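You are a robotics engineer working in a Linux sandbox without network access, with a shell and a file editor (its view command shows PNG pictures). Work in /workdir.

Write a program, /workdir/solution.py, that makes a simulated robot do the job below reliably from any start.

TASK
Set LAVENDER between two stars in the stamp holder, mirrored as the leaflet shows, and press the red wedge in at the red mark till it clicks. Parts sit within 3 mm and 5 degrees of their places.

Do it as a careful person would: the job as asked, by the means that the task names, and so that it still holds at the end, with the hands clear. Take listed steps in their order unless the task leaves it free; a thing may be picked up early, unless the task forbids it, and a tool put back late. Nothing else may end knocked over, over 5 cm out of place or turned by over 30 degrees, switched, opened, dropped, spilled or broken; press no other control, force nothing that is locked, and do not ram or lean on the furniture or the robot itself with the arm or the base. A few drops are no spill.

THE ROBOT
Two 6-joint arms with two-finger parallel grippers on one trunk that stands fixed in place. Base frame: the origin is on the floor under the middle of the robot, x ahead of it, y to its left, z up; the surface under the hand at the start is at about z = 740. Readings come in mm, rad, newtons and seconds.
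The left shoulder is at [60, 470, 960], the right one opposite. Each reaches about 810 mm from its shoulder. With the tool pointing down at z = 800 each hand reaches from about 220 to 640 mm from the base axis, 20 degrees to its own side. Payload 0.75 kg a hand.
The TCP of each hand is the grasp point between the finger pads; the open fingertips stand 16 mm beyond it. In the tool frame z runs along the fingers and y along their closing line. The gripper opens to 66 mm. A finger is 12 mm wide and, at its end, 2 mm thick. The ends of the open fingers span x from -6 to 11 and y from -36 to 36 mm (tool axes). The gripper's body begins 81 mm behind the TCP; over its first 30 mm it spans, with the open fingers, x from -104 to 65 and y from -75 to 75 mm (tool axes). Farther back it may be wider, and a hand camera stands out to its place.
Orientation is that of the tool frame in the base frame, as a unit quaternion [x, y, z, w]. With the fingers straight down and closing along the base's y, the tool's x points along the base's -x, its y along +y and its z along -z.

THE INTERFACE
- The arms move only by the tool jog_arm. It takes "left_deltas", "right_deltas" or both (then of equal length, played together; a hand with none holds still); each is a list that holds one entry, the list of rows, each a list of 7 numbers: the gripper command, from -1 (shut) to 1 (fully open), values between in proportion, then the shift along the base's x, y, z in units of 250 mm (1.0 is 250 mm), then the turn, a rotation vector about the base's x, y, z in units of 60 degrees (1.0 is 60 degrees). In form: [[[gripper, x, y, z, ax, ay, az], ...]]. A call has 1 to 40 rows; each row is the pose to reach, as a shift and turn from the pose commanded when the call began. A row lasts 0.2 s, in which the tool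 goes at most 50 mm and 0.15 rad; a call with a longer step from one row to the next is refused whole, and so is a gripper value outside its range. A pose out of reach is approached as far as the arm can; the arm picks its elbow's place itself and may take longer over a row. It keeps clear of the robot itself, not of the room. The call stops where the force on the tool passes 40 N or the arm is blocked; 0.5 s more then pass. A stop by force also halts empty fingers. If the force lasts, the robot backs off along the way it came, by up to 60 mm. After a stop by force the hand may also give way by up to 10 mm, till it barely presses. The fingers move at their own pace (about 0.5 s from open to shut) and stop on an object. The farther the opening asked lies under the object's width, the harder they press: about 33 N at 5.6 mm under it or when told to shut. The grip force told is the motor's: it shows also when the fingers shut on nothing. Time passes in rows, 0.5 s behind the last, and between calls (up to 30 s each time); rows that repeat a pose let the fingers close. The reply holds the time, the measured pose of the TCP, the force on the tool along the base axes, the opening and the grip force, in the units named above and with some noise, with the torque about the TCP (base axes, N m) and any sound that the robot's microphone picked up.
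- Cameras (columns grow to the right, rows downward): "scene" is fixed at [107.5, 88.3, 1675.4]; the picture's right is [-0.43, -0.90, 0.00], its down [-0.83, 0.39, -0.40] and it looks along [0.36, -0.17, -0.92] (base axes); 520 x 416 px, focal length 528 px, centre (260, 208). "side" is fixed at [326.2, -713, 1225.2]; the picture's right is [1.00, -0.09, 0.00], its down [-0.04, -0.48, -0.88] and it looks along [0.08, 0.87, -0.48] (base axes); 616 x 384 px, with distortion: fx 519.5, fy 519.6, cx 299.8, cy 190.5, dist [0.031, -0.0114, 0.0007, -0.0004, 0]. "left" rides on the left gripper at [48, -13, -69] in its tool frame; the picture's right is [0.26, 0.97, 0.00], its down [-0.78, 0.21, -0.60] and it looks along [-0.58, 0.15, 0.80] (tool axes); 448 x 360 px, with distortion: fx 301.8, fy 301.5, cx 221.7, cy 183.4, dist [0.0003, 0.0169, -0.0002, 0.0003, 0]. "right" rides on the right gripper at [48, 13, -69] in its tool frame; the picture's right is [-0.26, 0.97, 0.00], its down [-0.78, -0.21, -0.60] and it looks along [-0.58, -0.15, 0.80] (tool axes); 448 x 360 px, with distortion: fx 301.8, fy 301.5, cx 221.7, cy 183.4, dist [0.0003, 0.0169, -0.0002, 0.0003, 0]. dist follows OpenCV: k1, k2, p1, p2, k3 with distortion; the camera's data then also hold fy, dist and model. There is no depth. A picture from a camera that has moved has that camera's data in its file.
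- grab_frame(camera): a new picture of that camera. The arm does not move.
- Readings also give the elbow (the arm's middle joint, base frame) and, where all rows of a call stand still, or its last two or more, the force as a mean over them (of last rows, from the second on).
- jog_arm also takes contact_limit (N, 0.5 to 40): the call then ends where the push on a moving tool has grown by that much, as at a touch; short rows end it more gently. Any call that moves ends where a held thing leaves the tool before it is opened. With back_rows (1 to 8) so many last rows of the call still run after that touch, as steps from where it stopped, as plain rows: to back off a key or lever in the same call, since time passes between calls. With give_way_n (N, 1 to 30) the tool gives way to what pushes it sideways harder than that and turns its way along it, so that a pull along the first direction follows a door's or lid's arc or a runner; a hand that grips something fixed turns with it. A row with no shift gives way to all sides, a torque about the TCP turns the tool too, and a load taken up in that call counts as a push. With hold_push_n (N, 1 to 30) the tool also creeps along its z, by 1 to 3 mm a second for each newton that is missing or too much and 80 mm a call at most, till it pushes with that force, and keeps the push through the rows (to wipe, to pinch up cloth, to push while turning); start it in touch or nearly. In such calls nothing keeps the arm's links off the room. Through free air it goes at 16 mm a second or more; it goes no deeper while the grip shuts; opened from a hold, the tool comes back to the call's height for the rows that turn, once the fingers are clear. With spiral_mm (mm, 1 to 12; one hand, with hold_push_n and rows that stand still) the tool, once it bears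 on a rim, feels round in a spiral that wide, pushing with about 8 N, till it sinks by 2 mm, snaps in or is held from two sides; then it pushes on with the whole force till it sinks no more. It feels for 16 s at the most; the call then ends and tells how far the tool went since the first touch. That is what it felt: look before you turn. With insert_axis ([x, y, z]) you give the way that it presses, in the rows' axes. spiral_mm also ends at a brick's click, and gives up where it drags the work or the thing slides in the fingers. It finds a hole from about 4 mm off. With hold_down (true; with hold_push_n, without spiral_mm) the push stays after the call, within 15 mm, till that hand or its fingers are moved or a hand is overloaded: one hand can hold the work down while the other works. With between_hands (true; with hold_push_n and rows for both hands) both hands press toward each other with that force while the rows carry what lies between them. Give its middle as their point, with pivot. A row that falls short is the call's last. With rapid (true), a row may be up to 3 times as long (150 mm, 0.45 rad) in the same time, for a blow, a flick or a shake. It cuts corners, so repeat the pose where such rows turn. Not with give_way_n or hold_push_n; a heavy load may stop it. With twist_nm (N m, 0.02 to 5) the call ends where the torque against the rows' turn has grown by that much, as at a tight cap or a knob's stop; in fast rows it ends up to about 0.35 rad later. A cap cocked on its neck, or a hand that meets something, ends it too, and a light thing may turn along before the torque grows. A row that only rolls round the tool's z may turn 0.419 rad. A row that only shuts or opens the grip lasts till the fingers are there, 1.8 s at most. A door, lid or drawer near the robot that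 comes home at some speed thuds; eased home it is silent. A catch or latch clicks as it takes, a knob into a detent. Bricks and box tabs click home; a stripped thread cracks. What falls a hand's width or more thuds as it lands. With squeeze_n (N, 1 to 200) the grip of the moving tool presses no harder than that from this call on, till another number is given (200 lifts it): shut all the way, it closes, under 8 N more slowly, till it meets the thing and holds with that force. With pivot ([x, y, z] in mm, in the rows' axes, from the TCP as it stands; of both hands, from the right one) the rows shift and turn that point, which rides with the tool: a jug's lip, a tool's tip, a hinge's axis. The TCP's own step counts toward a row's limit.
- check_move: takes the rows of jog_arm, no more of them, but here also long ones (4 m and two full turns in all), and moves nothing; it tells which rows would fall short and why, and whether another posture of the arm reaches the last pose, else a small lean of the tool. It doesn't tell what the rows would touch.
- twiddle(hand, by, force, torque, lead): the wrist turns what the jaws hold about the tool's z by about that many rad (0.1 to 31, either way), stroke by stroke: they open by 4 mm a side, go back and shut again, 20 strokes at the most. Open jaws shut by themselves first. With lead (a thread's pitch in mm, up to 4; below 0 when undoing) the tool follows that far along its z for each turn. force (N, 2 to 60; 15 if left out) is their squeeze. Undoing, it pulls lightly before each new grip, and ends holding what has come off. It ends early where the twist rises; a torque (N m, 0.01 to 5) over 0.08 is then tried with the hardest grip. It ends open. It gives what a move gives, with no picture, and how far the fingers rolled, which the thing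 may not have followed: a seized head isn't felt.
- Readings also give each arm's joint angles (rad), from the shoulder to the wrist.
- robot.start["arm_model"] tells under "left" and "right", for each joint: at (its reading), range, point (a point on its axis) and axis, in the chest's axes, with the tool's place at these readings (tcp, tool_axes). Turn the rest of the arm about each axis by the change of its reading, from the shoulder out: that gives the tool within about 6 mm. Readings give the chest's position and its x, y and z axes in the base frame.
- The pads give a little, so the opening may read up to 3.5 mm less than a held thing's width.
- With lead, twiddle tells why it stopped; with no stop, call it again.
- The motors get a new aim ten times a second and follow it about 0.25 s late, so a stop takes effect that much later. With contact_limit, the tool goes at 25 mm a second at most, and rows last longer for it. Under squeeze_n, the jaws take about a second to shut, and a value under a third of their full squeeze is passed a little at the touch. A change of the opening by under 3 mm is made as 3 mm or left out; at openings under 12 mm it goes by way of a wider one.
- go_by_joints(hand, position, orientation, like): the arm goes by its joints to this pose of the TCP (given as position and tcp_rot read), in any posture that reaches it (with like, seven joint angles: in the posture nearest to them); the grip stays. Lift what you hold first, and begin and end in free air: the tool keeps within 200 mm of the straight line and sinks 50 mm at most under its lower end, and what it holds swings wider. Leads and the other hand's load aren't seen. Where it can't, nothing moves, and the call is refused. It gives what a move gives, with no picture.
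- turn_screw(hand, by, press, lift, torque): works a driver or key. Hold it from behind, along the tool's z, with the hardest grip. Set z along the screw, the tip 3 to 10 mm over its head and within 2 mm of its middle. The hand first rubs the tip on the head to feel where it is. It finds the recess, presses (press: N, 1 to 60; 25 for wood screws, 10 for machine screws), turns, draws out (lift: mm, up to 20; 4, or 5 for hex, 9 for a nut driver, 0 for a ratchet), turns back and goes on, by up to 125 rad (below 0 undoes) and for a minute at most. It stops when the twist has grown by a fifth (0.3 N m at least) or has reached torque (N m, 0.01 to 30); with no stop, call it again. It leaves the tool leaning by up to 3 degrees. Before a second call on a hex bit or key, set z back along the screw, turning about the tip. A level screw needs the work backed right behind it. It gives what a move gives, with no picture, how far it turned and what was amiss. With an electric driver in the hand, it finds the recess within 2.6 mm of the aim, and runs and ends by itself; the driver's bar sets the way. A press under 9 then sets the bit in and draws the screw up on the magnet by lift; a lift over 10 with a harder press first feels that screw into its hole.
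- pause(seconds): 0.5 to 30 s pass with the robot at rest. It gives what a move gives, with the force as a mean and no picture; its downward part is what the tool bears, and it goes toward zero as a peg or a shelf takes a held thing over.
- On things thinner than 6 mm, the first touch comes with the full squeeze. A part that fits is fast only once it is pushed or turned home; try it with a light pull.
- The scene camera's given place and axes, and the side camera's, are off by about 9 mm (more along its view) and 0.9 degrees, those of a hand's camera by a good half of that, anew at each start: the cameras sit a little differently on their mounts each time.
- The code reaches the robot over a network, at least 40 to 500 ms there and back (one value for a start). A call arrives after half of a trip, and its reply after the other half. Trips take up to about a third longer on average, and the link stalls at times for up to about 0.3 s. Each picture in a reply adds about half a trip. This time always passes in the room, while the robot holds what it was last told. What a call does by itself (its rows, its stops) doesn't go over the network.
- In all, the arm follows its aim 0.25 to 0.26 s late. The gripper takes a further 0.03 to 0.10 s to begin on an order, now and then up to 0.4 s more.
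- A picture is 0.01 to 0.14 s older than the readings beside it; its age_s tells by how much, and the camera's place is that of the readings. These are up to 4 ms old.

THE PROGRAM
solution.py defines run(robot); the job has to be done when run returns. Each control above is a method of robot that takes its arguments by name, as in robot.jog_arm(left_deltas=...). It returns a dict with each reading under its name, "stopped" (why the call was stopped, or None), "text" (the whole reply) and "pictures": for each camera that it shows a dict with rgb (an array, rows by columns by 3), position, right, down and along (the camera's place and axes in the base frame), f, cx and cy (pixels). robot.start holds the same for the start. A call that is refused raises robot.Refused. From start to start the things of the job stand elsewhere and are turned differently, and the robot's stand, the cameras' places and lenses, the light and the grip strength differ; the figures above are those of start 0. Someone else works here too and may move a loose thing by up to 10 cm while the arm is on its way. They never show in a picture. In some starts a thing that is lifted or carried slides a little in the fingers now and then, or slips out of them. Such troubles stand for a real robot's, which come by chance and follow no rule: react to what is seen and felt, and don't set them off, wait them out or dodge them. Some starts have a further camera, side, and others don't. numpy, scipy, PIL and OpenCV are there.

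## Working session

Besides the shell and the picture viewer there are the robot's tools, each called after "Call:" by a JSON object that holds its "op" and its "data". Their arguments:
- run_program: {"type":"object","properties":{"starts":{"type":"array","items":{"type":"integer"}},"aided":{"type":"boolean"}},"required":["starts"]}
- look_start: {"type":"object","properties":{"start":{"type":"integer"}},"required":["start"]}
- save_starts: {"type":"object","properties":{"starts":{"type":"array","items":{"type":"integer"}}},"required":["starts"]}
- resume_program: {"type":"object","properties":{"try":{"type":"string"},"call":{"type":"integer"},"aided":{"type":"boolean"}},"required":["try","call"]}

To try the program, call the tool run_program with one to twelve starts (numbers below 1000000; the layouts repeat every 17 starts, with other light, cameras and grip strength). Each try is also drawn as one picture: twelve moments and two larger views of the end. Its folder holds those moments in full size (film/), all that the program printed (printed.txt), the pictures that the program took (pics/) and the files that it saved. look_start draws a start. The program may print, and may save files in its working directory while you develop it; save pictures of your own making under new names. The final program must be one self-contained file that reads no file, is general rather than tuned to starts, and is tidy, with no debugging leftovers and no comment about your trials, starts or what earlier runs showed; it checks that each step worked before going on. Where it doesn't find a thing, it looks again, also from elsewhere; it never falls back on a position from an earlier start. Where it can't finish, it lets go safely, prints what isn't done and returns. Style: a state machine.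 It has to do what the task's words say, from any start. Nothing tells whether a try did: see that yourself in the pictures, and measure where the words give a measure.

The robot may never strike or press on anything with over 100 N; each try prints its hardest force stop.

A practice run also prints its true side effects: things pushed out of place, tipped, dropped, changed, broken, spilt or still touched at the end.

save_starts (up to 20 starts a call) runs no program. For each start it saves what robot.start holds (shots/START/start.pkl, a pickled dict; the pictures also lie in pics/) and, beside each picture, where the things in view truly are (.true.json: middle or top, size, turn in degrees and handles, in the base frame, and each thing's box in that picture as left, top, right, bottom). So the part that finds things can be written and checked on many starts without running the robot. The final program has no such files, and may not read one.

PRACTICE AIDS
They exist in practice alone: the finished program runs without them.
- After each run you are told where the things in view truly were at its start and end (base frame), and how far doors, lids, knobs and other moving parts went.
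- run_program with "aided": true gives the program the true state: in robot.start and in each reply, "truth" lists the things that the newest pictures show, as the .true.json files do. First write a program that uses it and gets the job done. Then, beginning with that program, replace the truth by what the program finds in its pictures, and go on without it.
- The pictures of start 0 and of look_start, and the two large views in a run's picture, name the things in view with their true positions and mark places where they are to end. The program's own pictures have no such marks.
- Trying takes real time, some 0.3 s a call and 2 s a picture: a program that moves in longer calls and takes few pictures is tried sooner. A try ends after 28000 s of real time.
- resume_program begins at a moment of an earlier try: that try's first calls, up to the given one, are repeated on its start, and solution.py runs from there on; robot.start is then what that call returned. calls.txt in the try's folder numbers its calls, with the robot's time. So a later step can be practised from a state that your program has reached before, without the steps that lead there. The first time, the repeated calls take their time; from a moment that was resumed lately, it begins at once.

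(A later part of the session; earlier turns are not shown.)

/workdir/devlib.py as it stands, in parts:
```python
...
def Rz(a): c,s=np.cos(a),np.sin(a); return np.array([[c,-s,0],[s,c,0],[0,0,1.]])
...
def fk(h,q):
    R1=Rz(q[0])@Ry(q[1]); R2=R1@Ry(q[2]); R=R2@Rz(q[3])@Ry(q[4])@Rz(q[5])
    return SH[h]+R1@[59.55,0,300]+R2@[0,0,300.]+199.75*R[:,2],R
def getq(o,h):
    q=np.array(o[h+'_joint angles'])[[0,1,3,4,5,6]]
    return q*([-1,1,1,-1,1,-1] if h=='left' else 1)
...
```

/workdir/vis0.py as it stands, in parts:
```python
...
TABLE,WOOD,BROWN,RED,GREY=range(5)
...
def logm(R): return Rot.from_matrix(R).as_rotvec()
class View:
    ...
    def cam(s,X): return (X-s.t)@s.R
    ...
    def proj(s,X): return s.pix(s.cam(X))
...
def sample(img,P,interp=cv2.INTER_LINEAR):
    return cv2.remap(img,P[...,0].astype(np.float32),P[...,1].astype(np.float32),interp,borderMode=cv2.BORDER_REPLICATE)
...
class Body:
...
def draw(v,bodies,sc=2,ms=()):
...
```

View /workdir/start0/pics/000_scene.png

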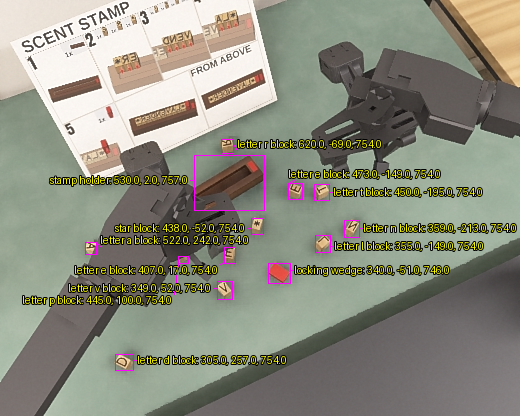

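```bash
cd /workdir && cat ba0.py dry.py && cat shots/0/pics/*scene.true.json | head -c 2500; ls shots/0/pics; ls runs runs/008_start10
```

```text
from vis0 import *
import sys
from scipy.optimize import least_squares
np.set_printoptions(precision=2,suppress=True,linewidth=170)
L=pickle.load(open(sys.argv[1]+'/log.pkl','rb'))
T={}
for n,k,o in L:
    for t in o.get('truth',[]): T[tuple(t['centre'])]=t
B=truth_bodies(T.values())
views=[]
for n,k,o in L:
    if 'left_position' in o: last=o
    if n=='grab_frame' and k['camera']!='scene':
        v=View(o['pictures'][k['camera']]);v.hand=k['camera'];v.o=last;views.append(v)
def init(v):
    m=((v.lab==WOOD)).astype(np.uint8); m=cv2.morphologyEx(m,cv2.MORPH_CLOSE,np.ones((5,5)));m=cv2.morphologyEx(m,cv2.MORPH_OPEN,np.ones((5,5)))
    n,l,st,c=cv2.connectedComponentsWithStats(m)
    c=c[1:][(st[1:,4]>200)&(st[1:,4]<4000)]
    W=np.array([b.t for b in B if b.mat==WOOD]); W=W[v.cam(W)[:,2]>50];P=v.proj(W)
    best=None
    for a in c:
        for p in P:
            if np.linalg.norm(a-p)>60: continue
            D=np.linalg.norm(c[:,None]-(P+a-p)[None],axis=2); s=np.exp(-(D.min(1)/14)**2).sum()-np.linalg.norm(a-p)/200
            if best is None or s>best[0]: best=(s,D)
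    if best is None: return
    D=best[1];i=np.where(D.min(1)<22)[0];j=D.argmin(1)[i]
    def res(x):
        v.R=expm(x[3:])@v.R0;v.t=v.t0+x[:3]
        return np.r_[(v.proj(W[j])-c[i]).ravel()/2,x[:3]/8,x[3:]/0.05]
    res(least_squares(res,np.zeros(6),loss='soft_l1').x)
if '008' in sys.argv[1]: views=views[:2]+views[12:]
for v in views: init(v)
nv=len(views);nb=len(B);t0=[b.t.copy() for b in B];R0=[b.R.copy() for b in B]
ex=np.zeros(8) # pixel offset irrelevant; dims: block half(3), holder half(3), edge bias, f scale
for it,reach in enumerate([14,12,9,7,5,3,3,2,2,2,2]):
    M=[[measure(v,b,B,reach,creases=it>4) for b in B] for v in views]
    for inner in range(2):
        n=6*nv+3*nb+8;H=np.zeros((n,n));gv=np.zeros(n);rs=[]
        for i,v in enumerate(views):
            for j,b in enumerate(B):
                m=M[i][j]
                if m is None or len(m['X'])<5: continue
                k=0 if b.mat==WOOD else 3 if b.mat==BROWN else None
                mm=dict(m)
                if k is not None: mm['X']=m['X']+m['NN']*ex[k:k+3]
                r,g,W=jac(v,b,mm); r=r+m['K']*ex[6]
                Je=np.zeros((len(r),8))
                if k is not None: Je[:,k:k+3]=(g@b.R)*m['NN']
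                Je[:,6]=m['K']
                J=np.c_[-g,-np.cross(W-v.t,g),g[:,:2],np.cross(W-b.t,g)[:,2],Je]
                w=m['w']**2/(1+(r/(0.25*reach))**2)**2/0.5**2
                ix=np.r_[6*i:6*i+6,6*nv+3*j:6*nv+3*j+3,n-8:n]
                H[np.ix_(ix,ix)]+=J.T@(J*w[:,None]);gv[ix]+=J.T@(w*r);rs.append(r)
            ix=np.r_[6*i:6*i+6];pw=1/np.array([15,15,15,.07,.07,.07])**2;H[ix,ix]+=pw;gv[ix]+=pw*np.r_[v.t-v.t0,logm(v.R@v.R0.T)]
        for j,b in enumerate(B):
            ix=np.r_[6*nv+3*j:6*nv+3*j+3];pw=1/np.array([.3,.3,.005])**2*(100 if it<5 else 1);H[ix,ix]+=pw;gv[ix]+=pw*np.r_[(b.t-t0[j])[:2],logm(b.R@R0[j].T)[2]]
        ix=np.r_[n-8:n];pw=1e8 if it<6 else 1;H[ix,ix]+=pw;gv[ix]+=pw*ex
        x=-np.linalg.solve(H,gv)
        for i,v in enumerate(views): v.t=v.t+x[6*i:6*i+3];v.R=expm(x[6*i+3:6*i+6])@v.R
        for j,b in enumerate(B): d=x[6*nv+3*j:6*nv+3*j+3];b.t=b.t+[d[0],d[1],0];b.R=Rz(d[2])@b.R
        ex+=x[-8:]
print('med res',np.median(abs(np.concatenate(rs))),'ex',ex)
C=np.linalg.inv(H)
for i,v in enumerate(views):
    v.cov=C[6*i:6*i+6,6*i:6*i+6]
    p=np.array(v.o[v.hand+'_position']);Rt=Rot.from_quat(v.o[v.hand+'_tcp_rot']).as_matrix()
    dR=v.R@v.R0.T;pt=v.t+dR@(p-v.t0)
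    v.npts=sum(len(m['X']) for m in M[i] if m)
    if len(sys.argv)>2: print(i,v.hand[0],v.npts,'q',np.round(np.degrees(getq(v.o,v.hand))),'dTCP',np.round(pt-p,1),'dR',np.degrees(logm(dR)),'tool',np.degrees(Rt.T@logm(dR)),'sd',np.round(np.degrees(np.sqrt(np.diag(v.cov)[3:].max())),2))
pickle.dump((views,B),open(sys.argv[1]+'/ba.pkl','wb'))
cv2.imwrite('v/a.png',np.vstack([np.hstack([draw(views[i],B,1.5,M[i]) for i in r]) for r in((2,4),(7,8))]))
import sys,pickle,runpy,copy,numpy as np,math,json,glob,os
from scipy.spatial.transform import Rotation as Rot
import devlib
class Mock:
    def __init__(s,n):
        s.start=pickle.load(open(f'/workdir/shots/{n}/start.pkl','rb')); s.o=copy.deepcopy(s.start)
        T={}
        for f in glob.glob(f'/workdir/shots/{n}/pics/*.true.json'):
            for t in json.load(open(f))['things']: T[tuple(t['centre'])]=t
        s.start['truth']=s.o['truth']=list(T.values())
    def jog_arm(s,**k):
        for h in('left','right'):
            if h+'_deltas' in k:
                r=np.array(k[h+'_deltas'][0][-1]);p=s.o[h+'_position']+r[1:4]*250;R=Rot.from_rotvec(r[4:]*math.pi/3)*Rot.from_quat(s.o[h+'_tcp_rot'])
                q,D=devlib.ik(h,p,R.as_matrix()); assert q is not None,(D,p)
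                q=q*([-1,1,1,-1,1,-1] if h=='left' else 1)
                s.o=dict(s.o);s.o[h+'_position']=p;s.o[h+'_tcp_rot']=R.as_quat();s.o[h+'_joint angles']=np.insert(q,2,0)
        return s.o
    def grab_frame(s,camera): return s.o
    def pause(s,**k): return s.o
g=runpy.run_path('solution.py'); os.chdir('/tmp'); g['run'](Mock(int(sys.argv[1]))); print('dry ok')
{"time_s": 0.0, "things": [{"name": "stamp holder", "centre": [530.0, 2.0, 757.0], "size": [210.0, 50.0, 34.0], "yaw": -80.0, "tilt": 0, "foot_top_z": [740.0, 774.0], "box": [194, 155, 264, 210]}, {"name": "star block", "centre": [438.0, -52.0, 754.0], "size": [16.0, 22.0, 28.0], "yaw": 51.0, "tilt": 0, "foot_top_z": [740.0, 768.0], "box": [251, 218, 263, 234]}, {"name": "letter r block", "centre": [620.0, -69.0, 754.0], "size": [16.0, 22.0, 28.0], "yaw": 168.0, "tilt": 0, "foot_top_z": [740.0, 768.0], "box": [221, 139, 233, 153]}, {"name": "letter e block", "centre": [473.0, -149.0, 754.0], "size": [16.0, 22.0, 28.0], "yaw": 131.0, "tilt": 0, "foot_top_z": [740.0, 768.0], "box": [288, 183, 302, 199]}, {"name": "letter d block", "centre": [305.0, 257.0, 754.0], "size": [16.0, 22.0, 28.0], "yaw": 131.0, "tilt": 0, "foot_top_z": [740.0, 768.0], "box": [115, 354, 133, 370]}, {"name": "letter n block", "centre": [359.0, -213.0, 754.0], "size": [16.0, 22.0, 28.0], "yaw": 34.0, "tilt": 0, "foot_top_z": [740.0, 768.0], "box": [344, 220, 359, 237]}, {"name": "letter e block", "centre": [407.0, 17.0, 754.0], "size": [16.0, 22.0, 28.0], "yaw": 56.0, "tilt": 0, "foot_top_z": [740.0, 768.0], "box": [224, 247, 235, 263]}, {"name": "letter v block", "centre": [349.0, 52.0, 754.0], "size": [16.0, 22.0, 28.0], "yaw": -79.0, "tilt": 0, "foot_top_z": [740.0, 768.0], "box": [217, 281, 232, 299]}, {"name": "letter a block",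 "centre": [522.0, 242.0, 754.0], "size": [16.0, 22.0, 28.0], "yaw": 146.0, "tilt": 0, "foot_top_z": [740.0, 768.0], "box": [85, 242, 96, 254]}, {"name": "letter l block", "centre": [355.0, -149.0, 754.0], "size": [16.0, 22.0, 28.0], "yaw": 16.0, "tilt": 0, "foot_top_z": [740.0, 768.0], "box": [315, 235, 330, 252]}, {"name": "star block", "centre": [433.0, 274.0, 754.0], "size": [16.0, 22.0, 28.0], "yaw": 109.0, "tilt": 0, "foot_top_z": [740.0, 768.0]}, {"name": "locking wedge", "centre": [340.0, -51.0, 746.0], "size": [12.0, 22.0, 34.0], "yaw": 31.0, "tilt": 90, "foot_top_z": [740.0, 752.0], "box": [268, 263, 290, 283]}, {"name": "letter t block", "centre": [450.0, -195.0, 754.0], "size": [16.0, 22.0, 28.0], "yaw": 2.0, "tilt": 0, "foot_top_z": [740.0, 768.0], "box": [314, 184, 329, 200]}, {"name": "letter p block", "centre": [445.0, 100.0, 754.0], "size": [16.0, 22.0, 28.0], "yaw": -81.0, "tilt": 0, "foot_top_z": [740.0, 768.0], "box": [178, 256, 188, 263]}, {"name": "letter m block", "centre": [450.0, 195.0, 754.0], "size": [16.0, 22.0, 28.0], "yaw": -17000_left.json
000_left.png
000_left.true.json
000_right.json
000_right.png
000_right.true.json
000_scene.json
000_scene.png
000_scene.true.json
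000_side.json
000_side.png
000_side.true.json
runs:
002_start7
003_start0
004_start0
005_start0
005_start5
006_start10
007_start10
008_start10
009_start0
009_start23

runs/008_start10:
ba.pkl
calls.txt
film
film.png
log.pkl
pics
printed.txt
solution.py
```

```bash
cd /workdir && cat > t1.py <<'E'
from vis0 import *
np.set_printoptions(precision=3,suppress=True,linewidth=190)
d=pickle.load(open('shots/0/start.pkl','rb'))
print([k for k in d])
for h in('left','right'):
    am=d['arm_model'][h]
    print(h,[ (j.get('name'),np.round(j['range'],2).tolist()) for j in am['joints']] if 'joints' in am else am)
print(d['left_joint angles'],d['left_position'],d['left_tcp_rot'])
for run in('runs/005_start0','runs/005_start5'):
  M={'left':[],'right':[]}
  for n,k,o in pickle.load(open(run+'/log.pkl','rb')):
    if 'left_position' in o: last=o
    if n=='grab_frame' and k['camera']!='scene':
        h=k['camera'];p=o['pictures'][h];R=Rot.from_quat(last[h+'_tcp_rot']).as_matrix()
        pf,Rf=fk(h,getq(last,h))
        Rc=np.column_stack([p['right'],p['down'],p['along']])
        M[h].append(np.r_[(np.array(p['position'])-last[h+'_position'])@R,np.degrees(logm(R.T@Rc)),pf-last[h+'_position'],np.degrees(logm(Rf@R.T))])
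  for h in M: m=np.array(M[h]);print(run,h,m.mean(0),'\n    ',m.std(0))
print({k:v for k,v in p.items() if k!='rgb'})
for s in range(17):
    d=pickle.load(open(f'shots/{s}/start.pkl','rb'));p=d['pictures']['scene']
    print(s,np.round(p['position']),np.round(p['along'],2),round(p['f']),p['rgb'].shape,d['chest position'],np.round(d['chest axes'][0],3),list(d['pictures']),d['pictures']['left']['rgb'].shape,round(d['pictures']['left']['f']))
E
python3 t1.py
```

```text
['stopped', 'text', 'clock', 'left_position', 'left_tcp_rot', 'left_wrist_force', 'left_ft_torque', 'left_width', 'left_gripper_force', 'left_joint angles', 'left_elbow', 'right_position', 'right_tcp_rot', 'right_wrist_force', 'right_ft_torque', 'right_width', 'right_gripper_force', 'right_joint angles', 'right_elbow', 'chest position', 'chest axes', 'pictures', 'arm_model']
left {'at': [0.92729, 0.39514, 0.0, 1.15646, 0.00122, 1.61321, 0.92153], 'range': [[-3.05433, 3.05433], [-1.81514, 1.22173], [0.0, 0.0], [0.03491, 3.10669], [-3.05433, 3.05433], [-1.8326, 2.19911], [-3.05433, 3.05433]], 'point': [[60.0, 470.0, -48.1], [60.0, 470.0, 0.0], [60.0, 470.0, 0.0], [162.3, 333.7, 254.0], [282.2, 173.7, 257.8], [342.2, 93.7, 259.7], [340.7, 95.6, 155.0]], 'axis': [[0.0, 0.0, -1.0], [0.8, 0.6, 0.0], [0.0, 0.0, 0.0], [0.8, 0.6, 0.0], [-0.5999, 0.7998, -0.0192], [0.8, 0.6, -0.0013], [0.015, -0.0178, 0.9997]], 'slides': [False, False, False, False, False, False, False], 'tcp': [339.3, 97.3, 60.0], 'tool_axes': [[-0.9999, 0.0048, 0.0142], [0.0051, 0.9998, 0.0177], [-0.0142, 0.0178, -0.9997]]}
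right {'at': [0.73496, 0.22986, 0.0, 1.40063, 0.00105, 1.53327, 0.7292], 'range': [[-3.05433, 3.05433], [-1.81514, 1.22173], [0.0, 0.0], [0.03491, 3.10669], [-3.05433, 3.05433], [-1.8326, 2.19911], [-3.05433, 3.05433]], 'point': [[60.0, -470.0, -48.0], [60.0, -470.0, 0.0], [60.0, -470.0, 0.0], [153.7, -385.3, 278.5], [301.9, -251.4, 266.6], [375.9, -184.5, 260.6], [374.1, -186.0, 155.9]], 'axis': [[0.0, 0.0, 1.0], [-0.6705, 0.7419, 0.0], [0.0, 0.0, 0.0], [-0.6705, 0.7419, 0.0], [0.7406, 0.6693, -0.0598], [-0.6705, 0.742, 0.001], [-0.0172, -0.0141, -0.9998]], 'slides': [False, False, False, False, False, False, False], 'tcp': [372.6, -187.3, 60.9], 'tool_axes': [[-0.9999, -0.0048, 0.0165], [-0.005, 0.9999, -0.014], [-0.0164, -0.0141, -0.9998]]}
[0.927, 0.394, 0.0, 1.157, 0.002, 1.613, 0.922] [339.2, 97.6, 1020.1] [0.003, 1.0, 0.009, -0.007]
runs/005_start0 left [ 47.991 -12.345 -70.183 -31.15  -23.964  72.361  -0.087   0.033  -0.018   0.038   0.027  -0.039] 
     [0.449 0.448 0.21  0.063 0.055 0.049 0.294 0.269 0.325 0.066 0.063 0.064]
runs/005_start0 right [ 47.614  12.575 -70.29  -25.679 -33.328 100.753  -0.123   0.023  -0.024  -0.022   0.005   0.044] 
     [0.322 0.198 0.16  0.06  0.065 0.052 0.317 0.208 0.321 0.064 0.067 0.069]
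runs/005_start5 left [ 47.121 -12.708 -70.002 -31.24  -23.97   72.485  -0.029   0.067  -0.089   0.037   0.019  -0.044] 
     [0.693 0.507 0.231 0.082 0.103 0.074 0.252 0.276 0.453 0.058 0.066 0.076]
runs/005_start5 right [ 47.649  12.635 -70.578 -25.759 -33.432 100.77   -0.021  -0.01    0.053  -0.025   0.017   0.046] 
     [0.261 0.171 0.189 0.067 0.102 0.057 0.325 0.312 0.329 0.045 0.077 0.074]
{'position': array([365.9, 204.6, 937.3]), 'right': array([ 0.497,  0.865, -0.07 ]), 'down': array([ 0.57 , -0.265,  0.777]), 'along': array([ 0.654, -0.426, -0.625]), 'f': 301.8, 'cx': 221.7, 'cy': 183.4, 'fy': 301.5, 'dist': array([ 0.   ,  0.017, -0.   ,  0.   ,  0.   ]), 'model': 'radial', 'age_s': 0.037}
0 [ 108.   88. 1675.] [ 0.36 -0.17 -0.92] 528 (416, 520, 3) [0.1, 0.1, 959.8] [1. 0. 0.] ['scene', 'right', 'left', 'side'] (360, 448, 3) 302
1 [  37.  187. 2082.] [ 0.32  0.03 -0.95] 572 (416, 520, 3) [-0.2, -0.1, 960.1] [1. 0. 0.] ['scene', 'right', 'left', 'side'] (360, 448, 3) 302
2 [ 599.  108. 1670.] [-0.16 -0.14 -0.98] 427 (416, 520, 3) [0.0, -0.2, 960.0] [1. 0. 0.] ['scene', 'right', 'left', 'side'] (360, 448, 3) 302
3 [  27.  158. 2019.] [ 0.35 -0.12 -0.93] 572 (416, 520, 3) [-0.1, 0.1, 960.0] [1. 0. 0.] ['scene', 'right', 'left', 'side'] (360, 448, 3) 302
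4 [ 289.   86. 1720.] [ 0.19 -0.07 -0.98] 523 (416, 520, 3) [0.0, 0.1, 960.1] [1. 0. 0.] ['scene', 'right', 'left', 'side'] (360, 448, 3) 302
5 [ 271.  -66. 1703.] [ 0.2   0.09 -0.98] 422 (416, 520, 3) [-0.0, 0.0, 960.0] [1. 0. 0.] ['scene', 'right', 'left', 'side'] (360, 448, 3) 302
6 [ 703. -132. 1973.] [-0.16  0.25 -0.96] 572 (416, 520, 3) [-0.2, 0.1, 960.1] [1. 0. 0.] ['scene', 'right', 'left', 'side'] (360, 448, 3) 302
7 [ 210.  -93. 1740.] [ 0.31  0.1  -0.94] 572 (416, 520, 3) [0.0, 0.1, 960.0] [1. 0. 0.] ['scene', 'right', 'left', 'side'] (360, 448, 3) 302
8 [ 637.  139. 1729.] [-0.3   0.01 -0.95] 451 (416, 520, 3) [0.1, 0.1, 960.1] [1. 0. 0.] ['scene', 'right', 'left', 'side'] (360, 448, 3) 302
9 [ 275.   96. 1738.] [ 0.18 -0.04 -0.98] 515 (416, 520, 3) [0.0, -0.0, 959.9] [1. 0. 0.] ['scene', 'right', 'left', 'side'] (360, 448, 3) 302
10 [ 517.  -29. 1698.] [-0.09  0.18 -0.98] 528 (416, 520, 3) [0.1, -0.1, 960.1] [1. 0. 0.] ['scene', 'right', 'left', 'side'] (360, 448, 3) 302
11 [ 240.  -26. 1724.] [ 0.3   0.06 -0.95] 560 (416, 520, 3) [0.1, 0.0, 960.0] [1. 0. 0.] ['scene', 'right', 'left', 'side'] (360, 448, 3) 302
12 [ -22.  207. 1973.] [ 0.39 -0.08 -0.92] 572 (416, 520, 3) [0.1, -0.1, 960.1] [1. 0. 0.] ['scene', 'right', 'left', 'side'] (360, 448, 3) 302
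13 [ 275.  312. 1716.] [ 0.19 -0.2  -0.96] 533 (416, 520, 3) [0.0, 0.1, 960.0] [1. 0. 0.] ['scene', 'right', 'left', 'side'] (360, 448, 3) 302
14 [  39.   85. 1702.] [ 0.35  0.04 -0.94] 428 (416, 520, 3) [-0.0, 0.0, 960.1] [1. 0. 0.] ['scene', 'right', 'left', 'side'] (360, 448, 3) 302
15 [ 164.  -90. 1724.] [ 0.23  0.02 -0.97] 439 (416, 520, 3) [-0.1, -0.1, 960.1] [1. 0. 0.] ['scene', 'right', 'left', 'side'] (360, 448, 3) 302
16 [ 320.   -8. 1692.] [ 0.18  0.03 -0.98] 428 (416, 520, 3) [0.0, -0.1, 960.0] [1. 0. 0.] ['scene', 'right', 'left', 'side'] (360, 448, 3) 302
```

```bash
cd /workdir && cat > t2.py <<'E'
from vis0 import *
S={}
for run in('runs/005_start0','runs/005_start5','runs/008_start10'):
    views,B=pickle.load(open(run+'/ba.pkl','rb'))
    for v in views:
        if v.npts<150: continue
        for b in B:
            if b.mat!=WOOD: continue
            gx,gy=np.meshgrid(np.arange(-9,9.01,.1),np.arange(12,-12.01,-.1))
            X=np.dstack([gx,gy,np.full_like(gx,15)])@b.R.T+b.t
            c=v.cam(b.t)
            if c[2]<30: continue
            P=v.proj(X)
            if P.min()<0 or P[...,0].max()>v.w or P[...,1].max()>v.h*.55: continue
            d=v.t-b.t;D=np.linalg.norm(d)
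            if d[2]/D<.75 or D>330: continue
            im=sample(v.L.astype(np.float32)*0+v.rgb[...,0],P,cv2.INTER_CUBIC);im=im/np.percentile(im,90)
            S.setdefault(b.name,[]).append((im,1/D**2))
ims=[]
for n in sorted(S):
    a=sum(i*w for i,w in S[n])/sum(w for i,w in S[n]);print(n,len(S[n]))
    a=cv2.cvtColor(np.clip(a*230,0,255).astype(np.uint8),cv2.COLOR_GRAY2BGR)
    ims.append(a)
pickle.dump({n:sum(i*w for i,w in S[n])/sum(w for i,w in S[n]) for n in S},open('letters.pkl','wb'))
while len(ims)%6: ims.append(ims[0]*0)
cv2.imwrite('v/a.png',np.vstack([np.hstack(ims[i:i+6]) for i in range(0,len(ims),6)]))
E
python3 t2.py
```

```text
letter a block 15
letter d block 4
letter e block 40
letter l block 10
letter m block 18
letter n block 20
letter p block 24
letter t block 22
letter v block 6
star block 46
```

View /workdir/v/a.png

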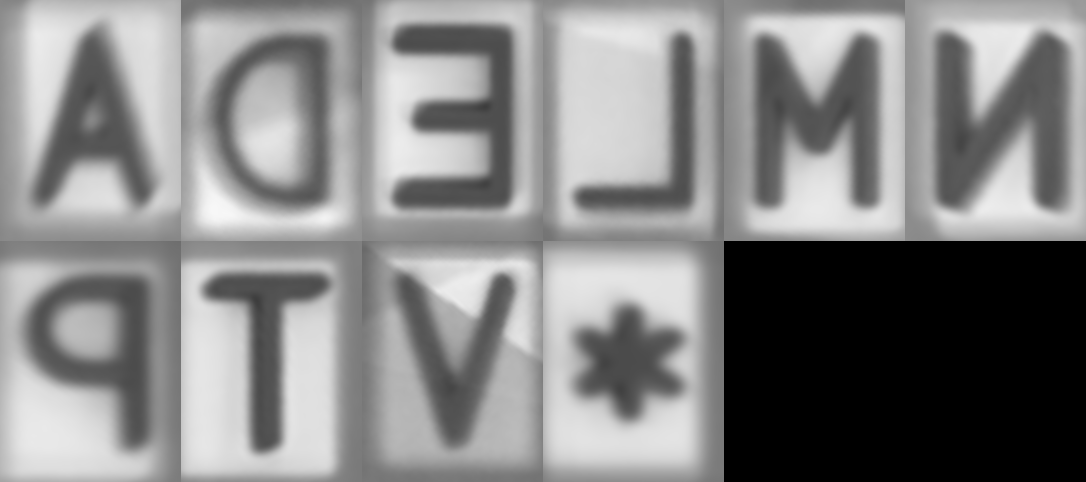

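```bash
cd /workdir && cat > t3.py <<'E'
from vis0 import *
import json,glob
ims=[]
for s in (0,4,7,11):
    d=pickle.load(open(f'shots/{s}/start.pkl','rb'))
    T={}
    for f in glob.glob(f'shots/{s}/pics/*.true.json'):
        for t in json.load(open(f))['things']: T[t['name']]=t
    t=[T[k] for k in T if 'leaflet' in k][0];print(t, T['stamp holder']['centre'],T['stamp holder']['yaw'])
    v=View(d['pictures']['side']);b=Body('l',np.array(t['size'])/2,0,Rz(math.radians(t['yaw'])),t['centre'])
    ims.append(draw(v,[b],1))
cv2.imwrite('v/a.png',np.vstack([np.hstack(ims[:2]),np.hstack(ims[2:])]))
E
python3 t3.py
```

```text
Traceback (most recent call last):
  File "/workdir/t3.py", line 9, in <module>
    t=[T[k] for k in T if 'leaflet' in k][0];print(t, T['stamp holder']['centre'],T['stamp holder']['yaw'])
      ~~~~~~~~~~~~~~~~~~~~~~~~~~~~~~~~~~~^^^
IndexError: list index out of range
```

View /workdir/v/a.png

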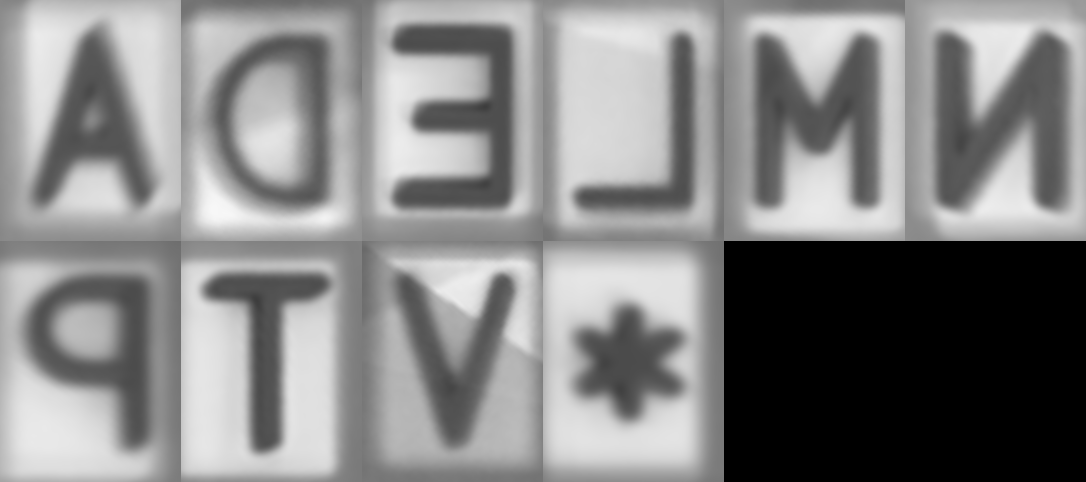

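```bash
cd /workdir && cat > truth.py <<'E'
import json,glob
def things(s):
    T={}
    for f in glob.glob(f'/workdir/shots/{s%17}/pics/*.true.json'):
        for t in json.load(open(f))['things']: T[tuple(t['centre'])]=t
    return list(T.values())
E
cat > t3.py <<'E'
from vis0 import *
from truth import things
ims=[]
for s in range(17):
    d=pickle.load(open(f'shots/{s}/start.pkl','rb'))
    T={t['name']:t for t in things(s)}
    l=[T[k] for k in T if 'leaflet' in k];print(s,len(things(s)),[(t['centre'],t['size'],t['yaw'],t['tilt']) for t in l], T['stamp holder']['centre'],T['stamp holder']['yaw'])
    if not l or len(ims)==4: continue
    t=l[0]
    v=View(d['pictures']['side']);b=Body('l',np.array(t['size'])/2,0,Rz(math.radians(t['yaw'])),t['centre'])
    ims.append(draw(v,[b],1))
cv2.imwrite('v/a.png',np.vstack([np.hstack(ims[:2]),np.hstack(ims[2:])]))
E
python3 t3.py
```

```text
0 15 [] [530.0, 2.0, 757.0] -80.0
1 15 [] [612.0, 276.0, 757.0] 91.0
2 15 [] [509.0, 70.0, 757.0] -93.0
3 16 [([749.0, 77.0, 873.0], [420.0, 193.0, 265.0], -86.0, 0)] [533.0, 24.0, 757.0] -85.0
4 16 [([764.0, 19.0, 873.0], [420.0, 193.0, 265.0], -93.0, 0)] [524.0, 100.0, 757.0] -89.0
5 15 [] [530.0, 130.0, 757.0] -90.0
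6 15 [] [521.0, 127.0, 757.0] -87.0
7 15 [] [518.0, 110.0, 757.0] -90.0
8 15 [] [514.0, 112.0, 757.0] -88.0
9 15 [] [541.0, 51.0, 757.0] -86.0
10 15 [] [530.0, 180.0, 757.0] -90.0
11 15 [] [475.0, 94.0, 757.0] 1.0
12 15 [] [554.0, 61.0, 757.0] 89.0
13 16 [([777.0, 177.0, 873.0], [420.0, 193.0, 265.0], -96.0, 0)] [517.0, 173.0, 757.0] -92.0
14 15 [] [530.0, 130.0, 757.0] -90.0
15 16 [([768.0, -95.0, 873.0], [420.0, 193.0, 265.0], -90.0, 0)] [589.0, -107.0, 757.0] -101.0
16 15 [] [536.0, 136.0, 757.0] -84.0
```

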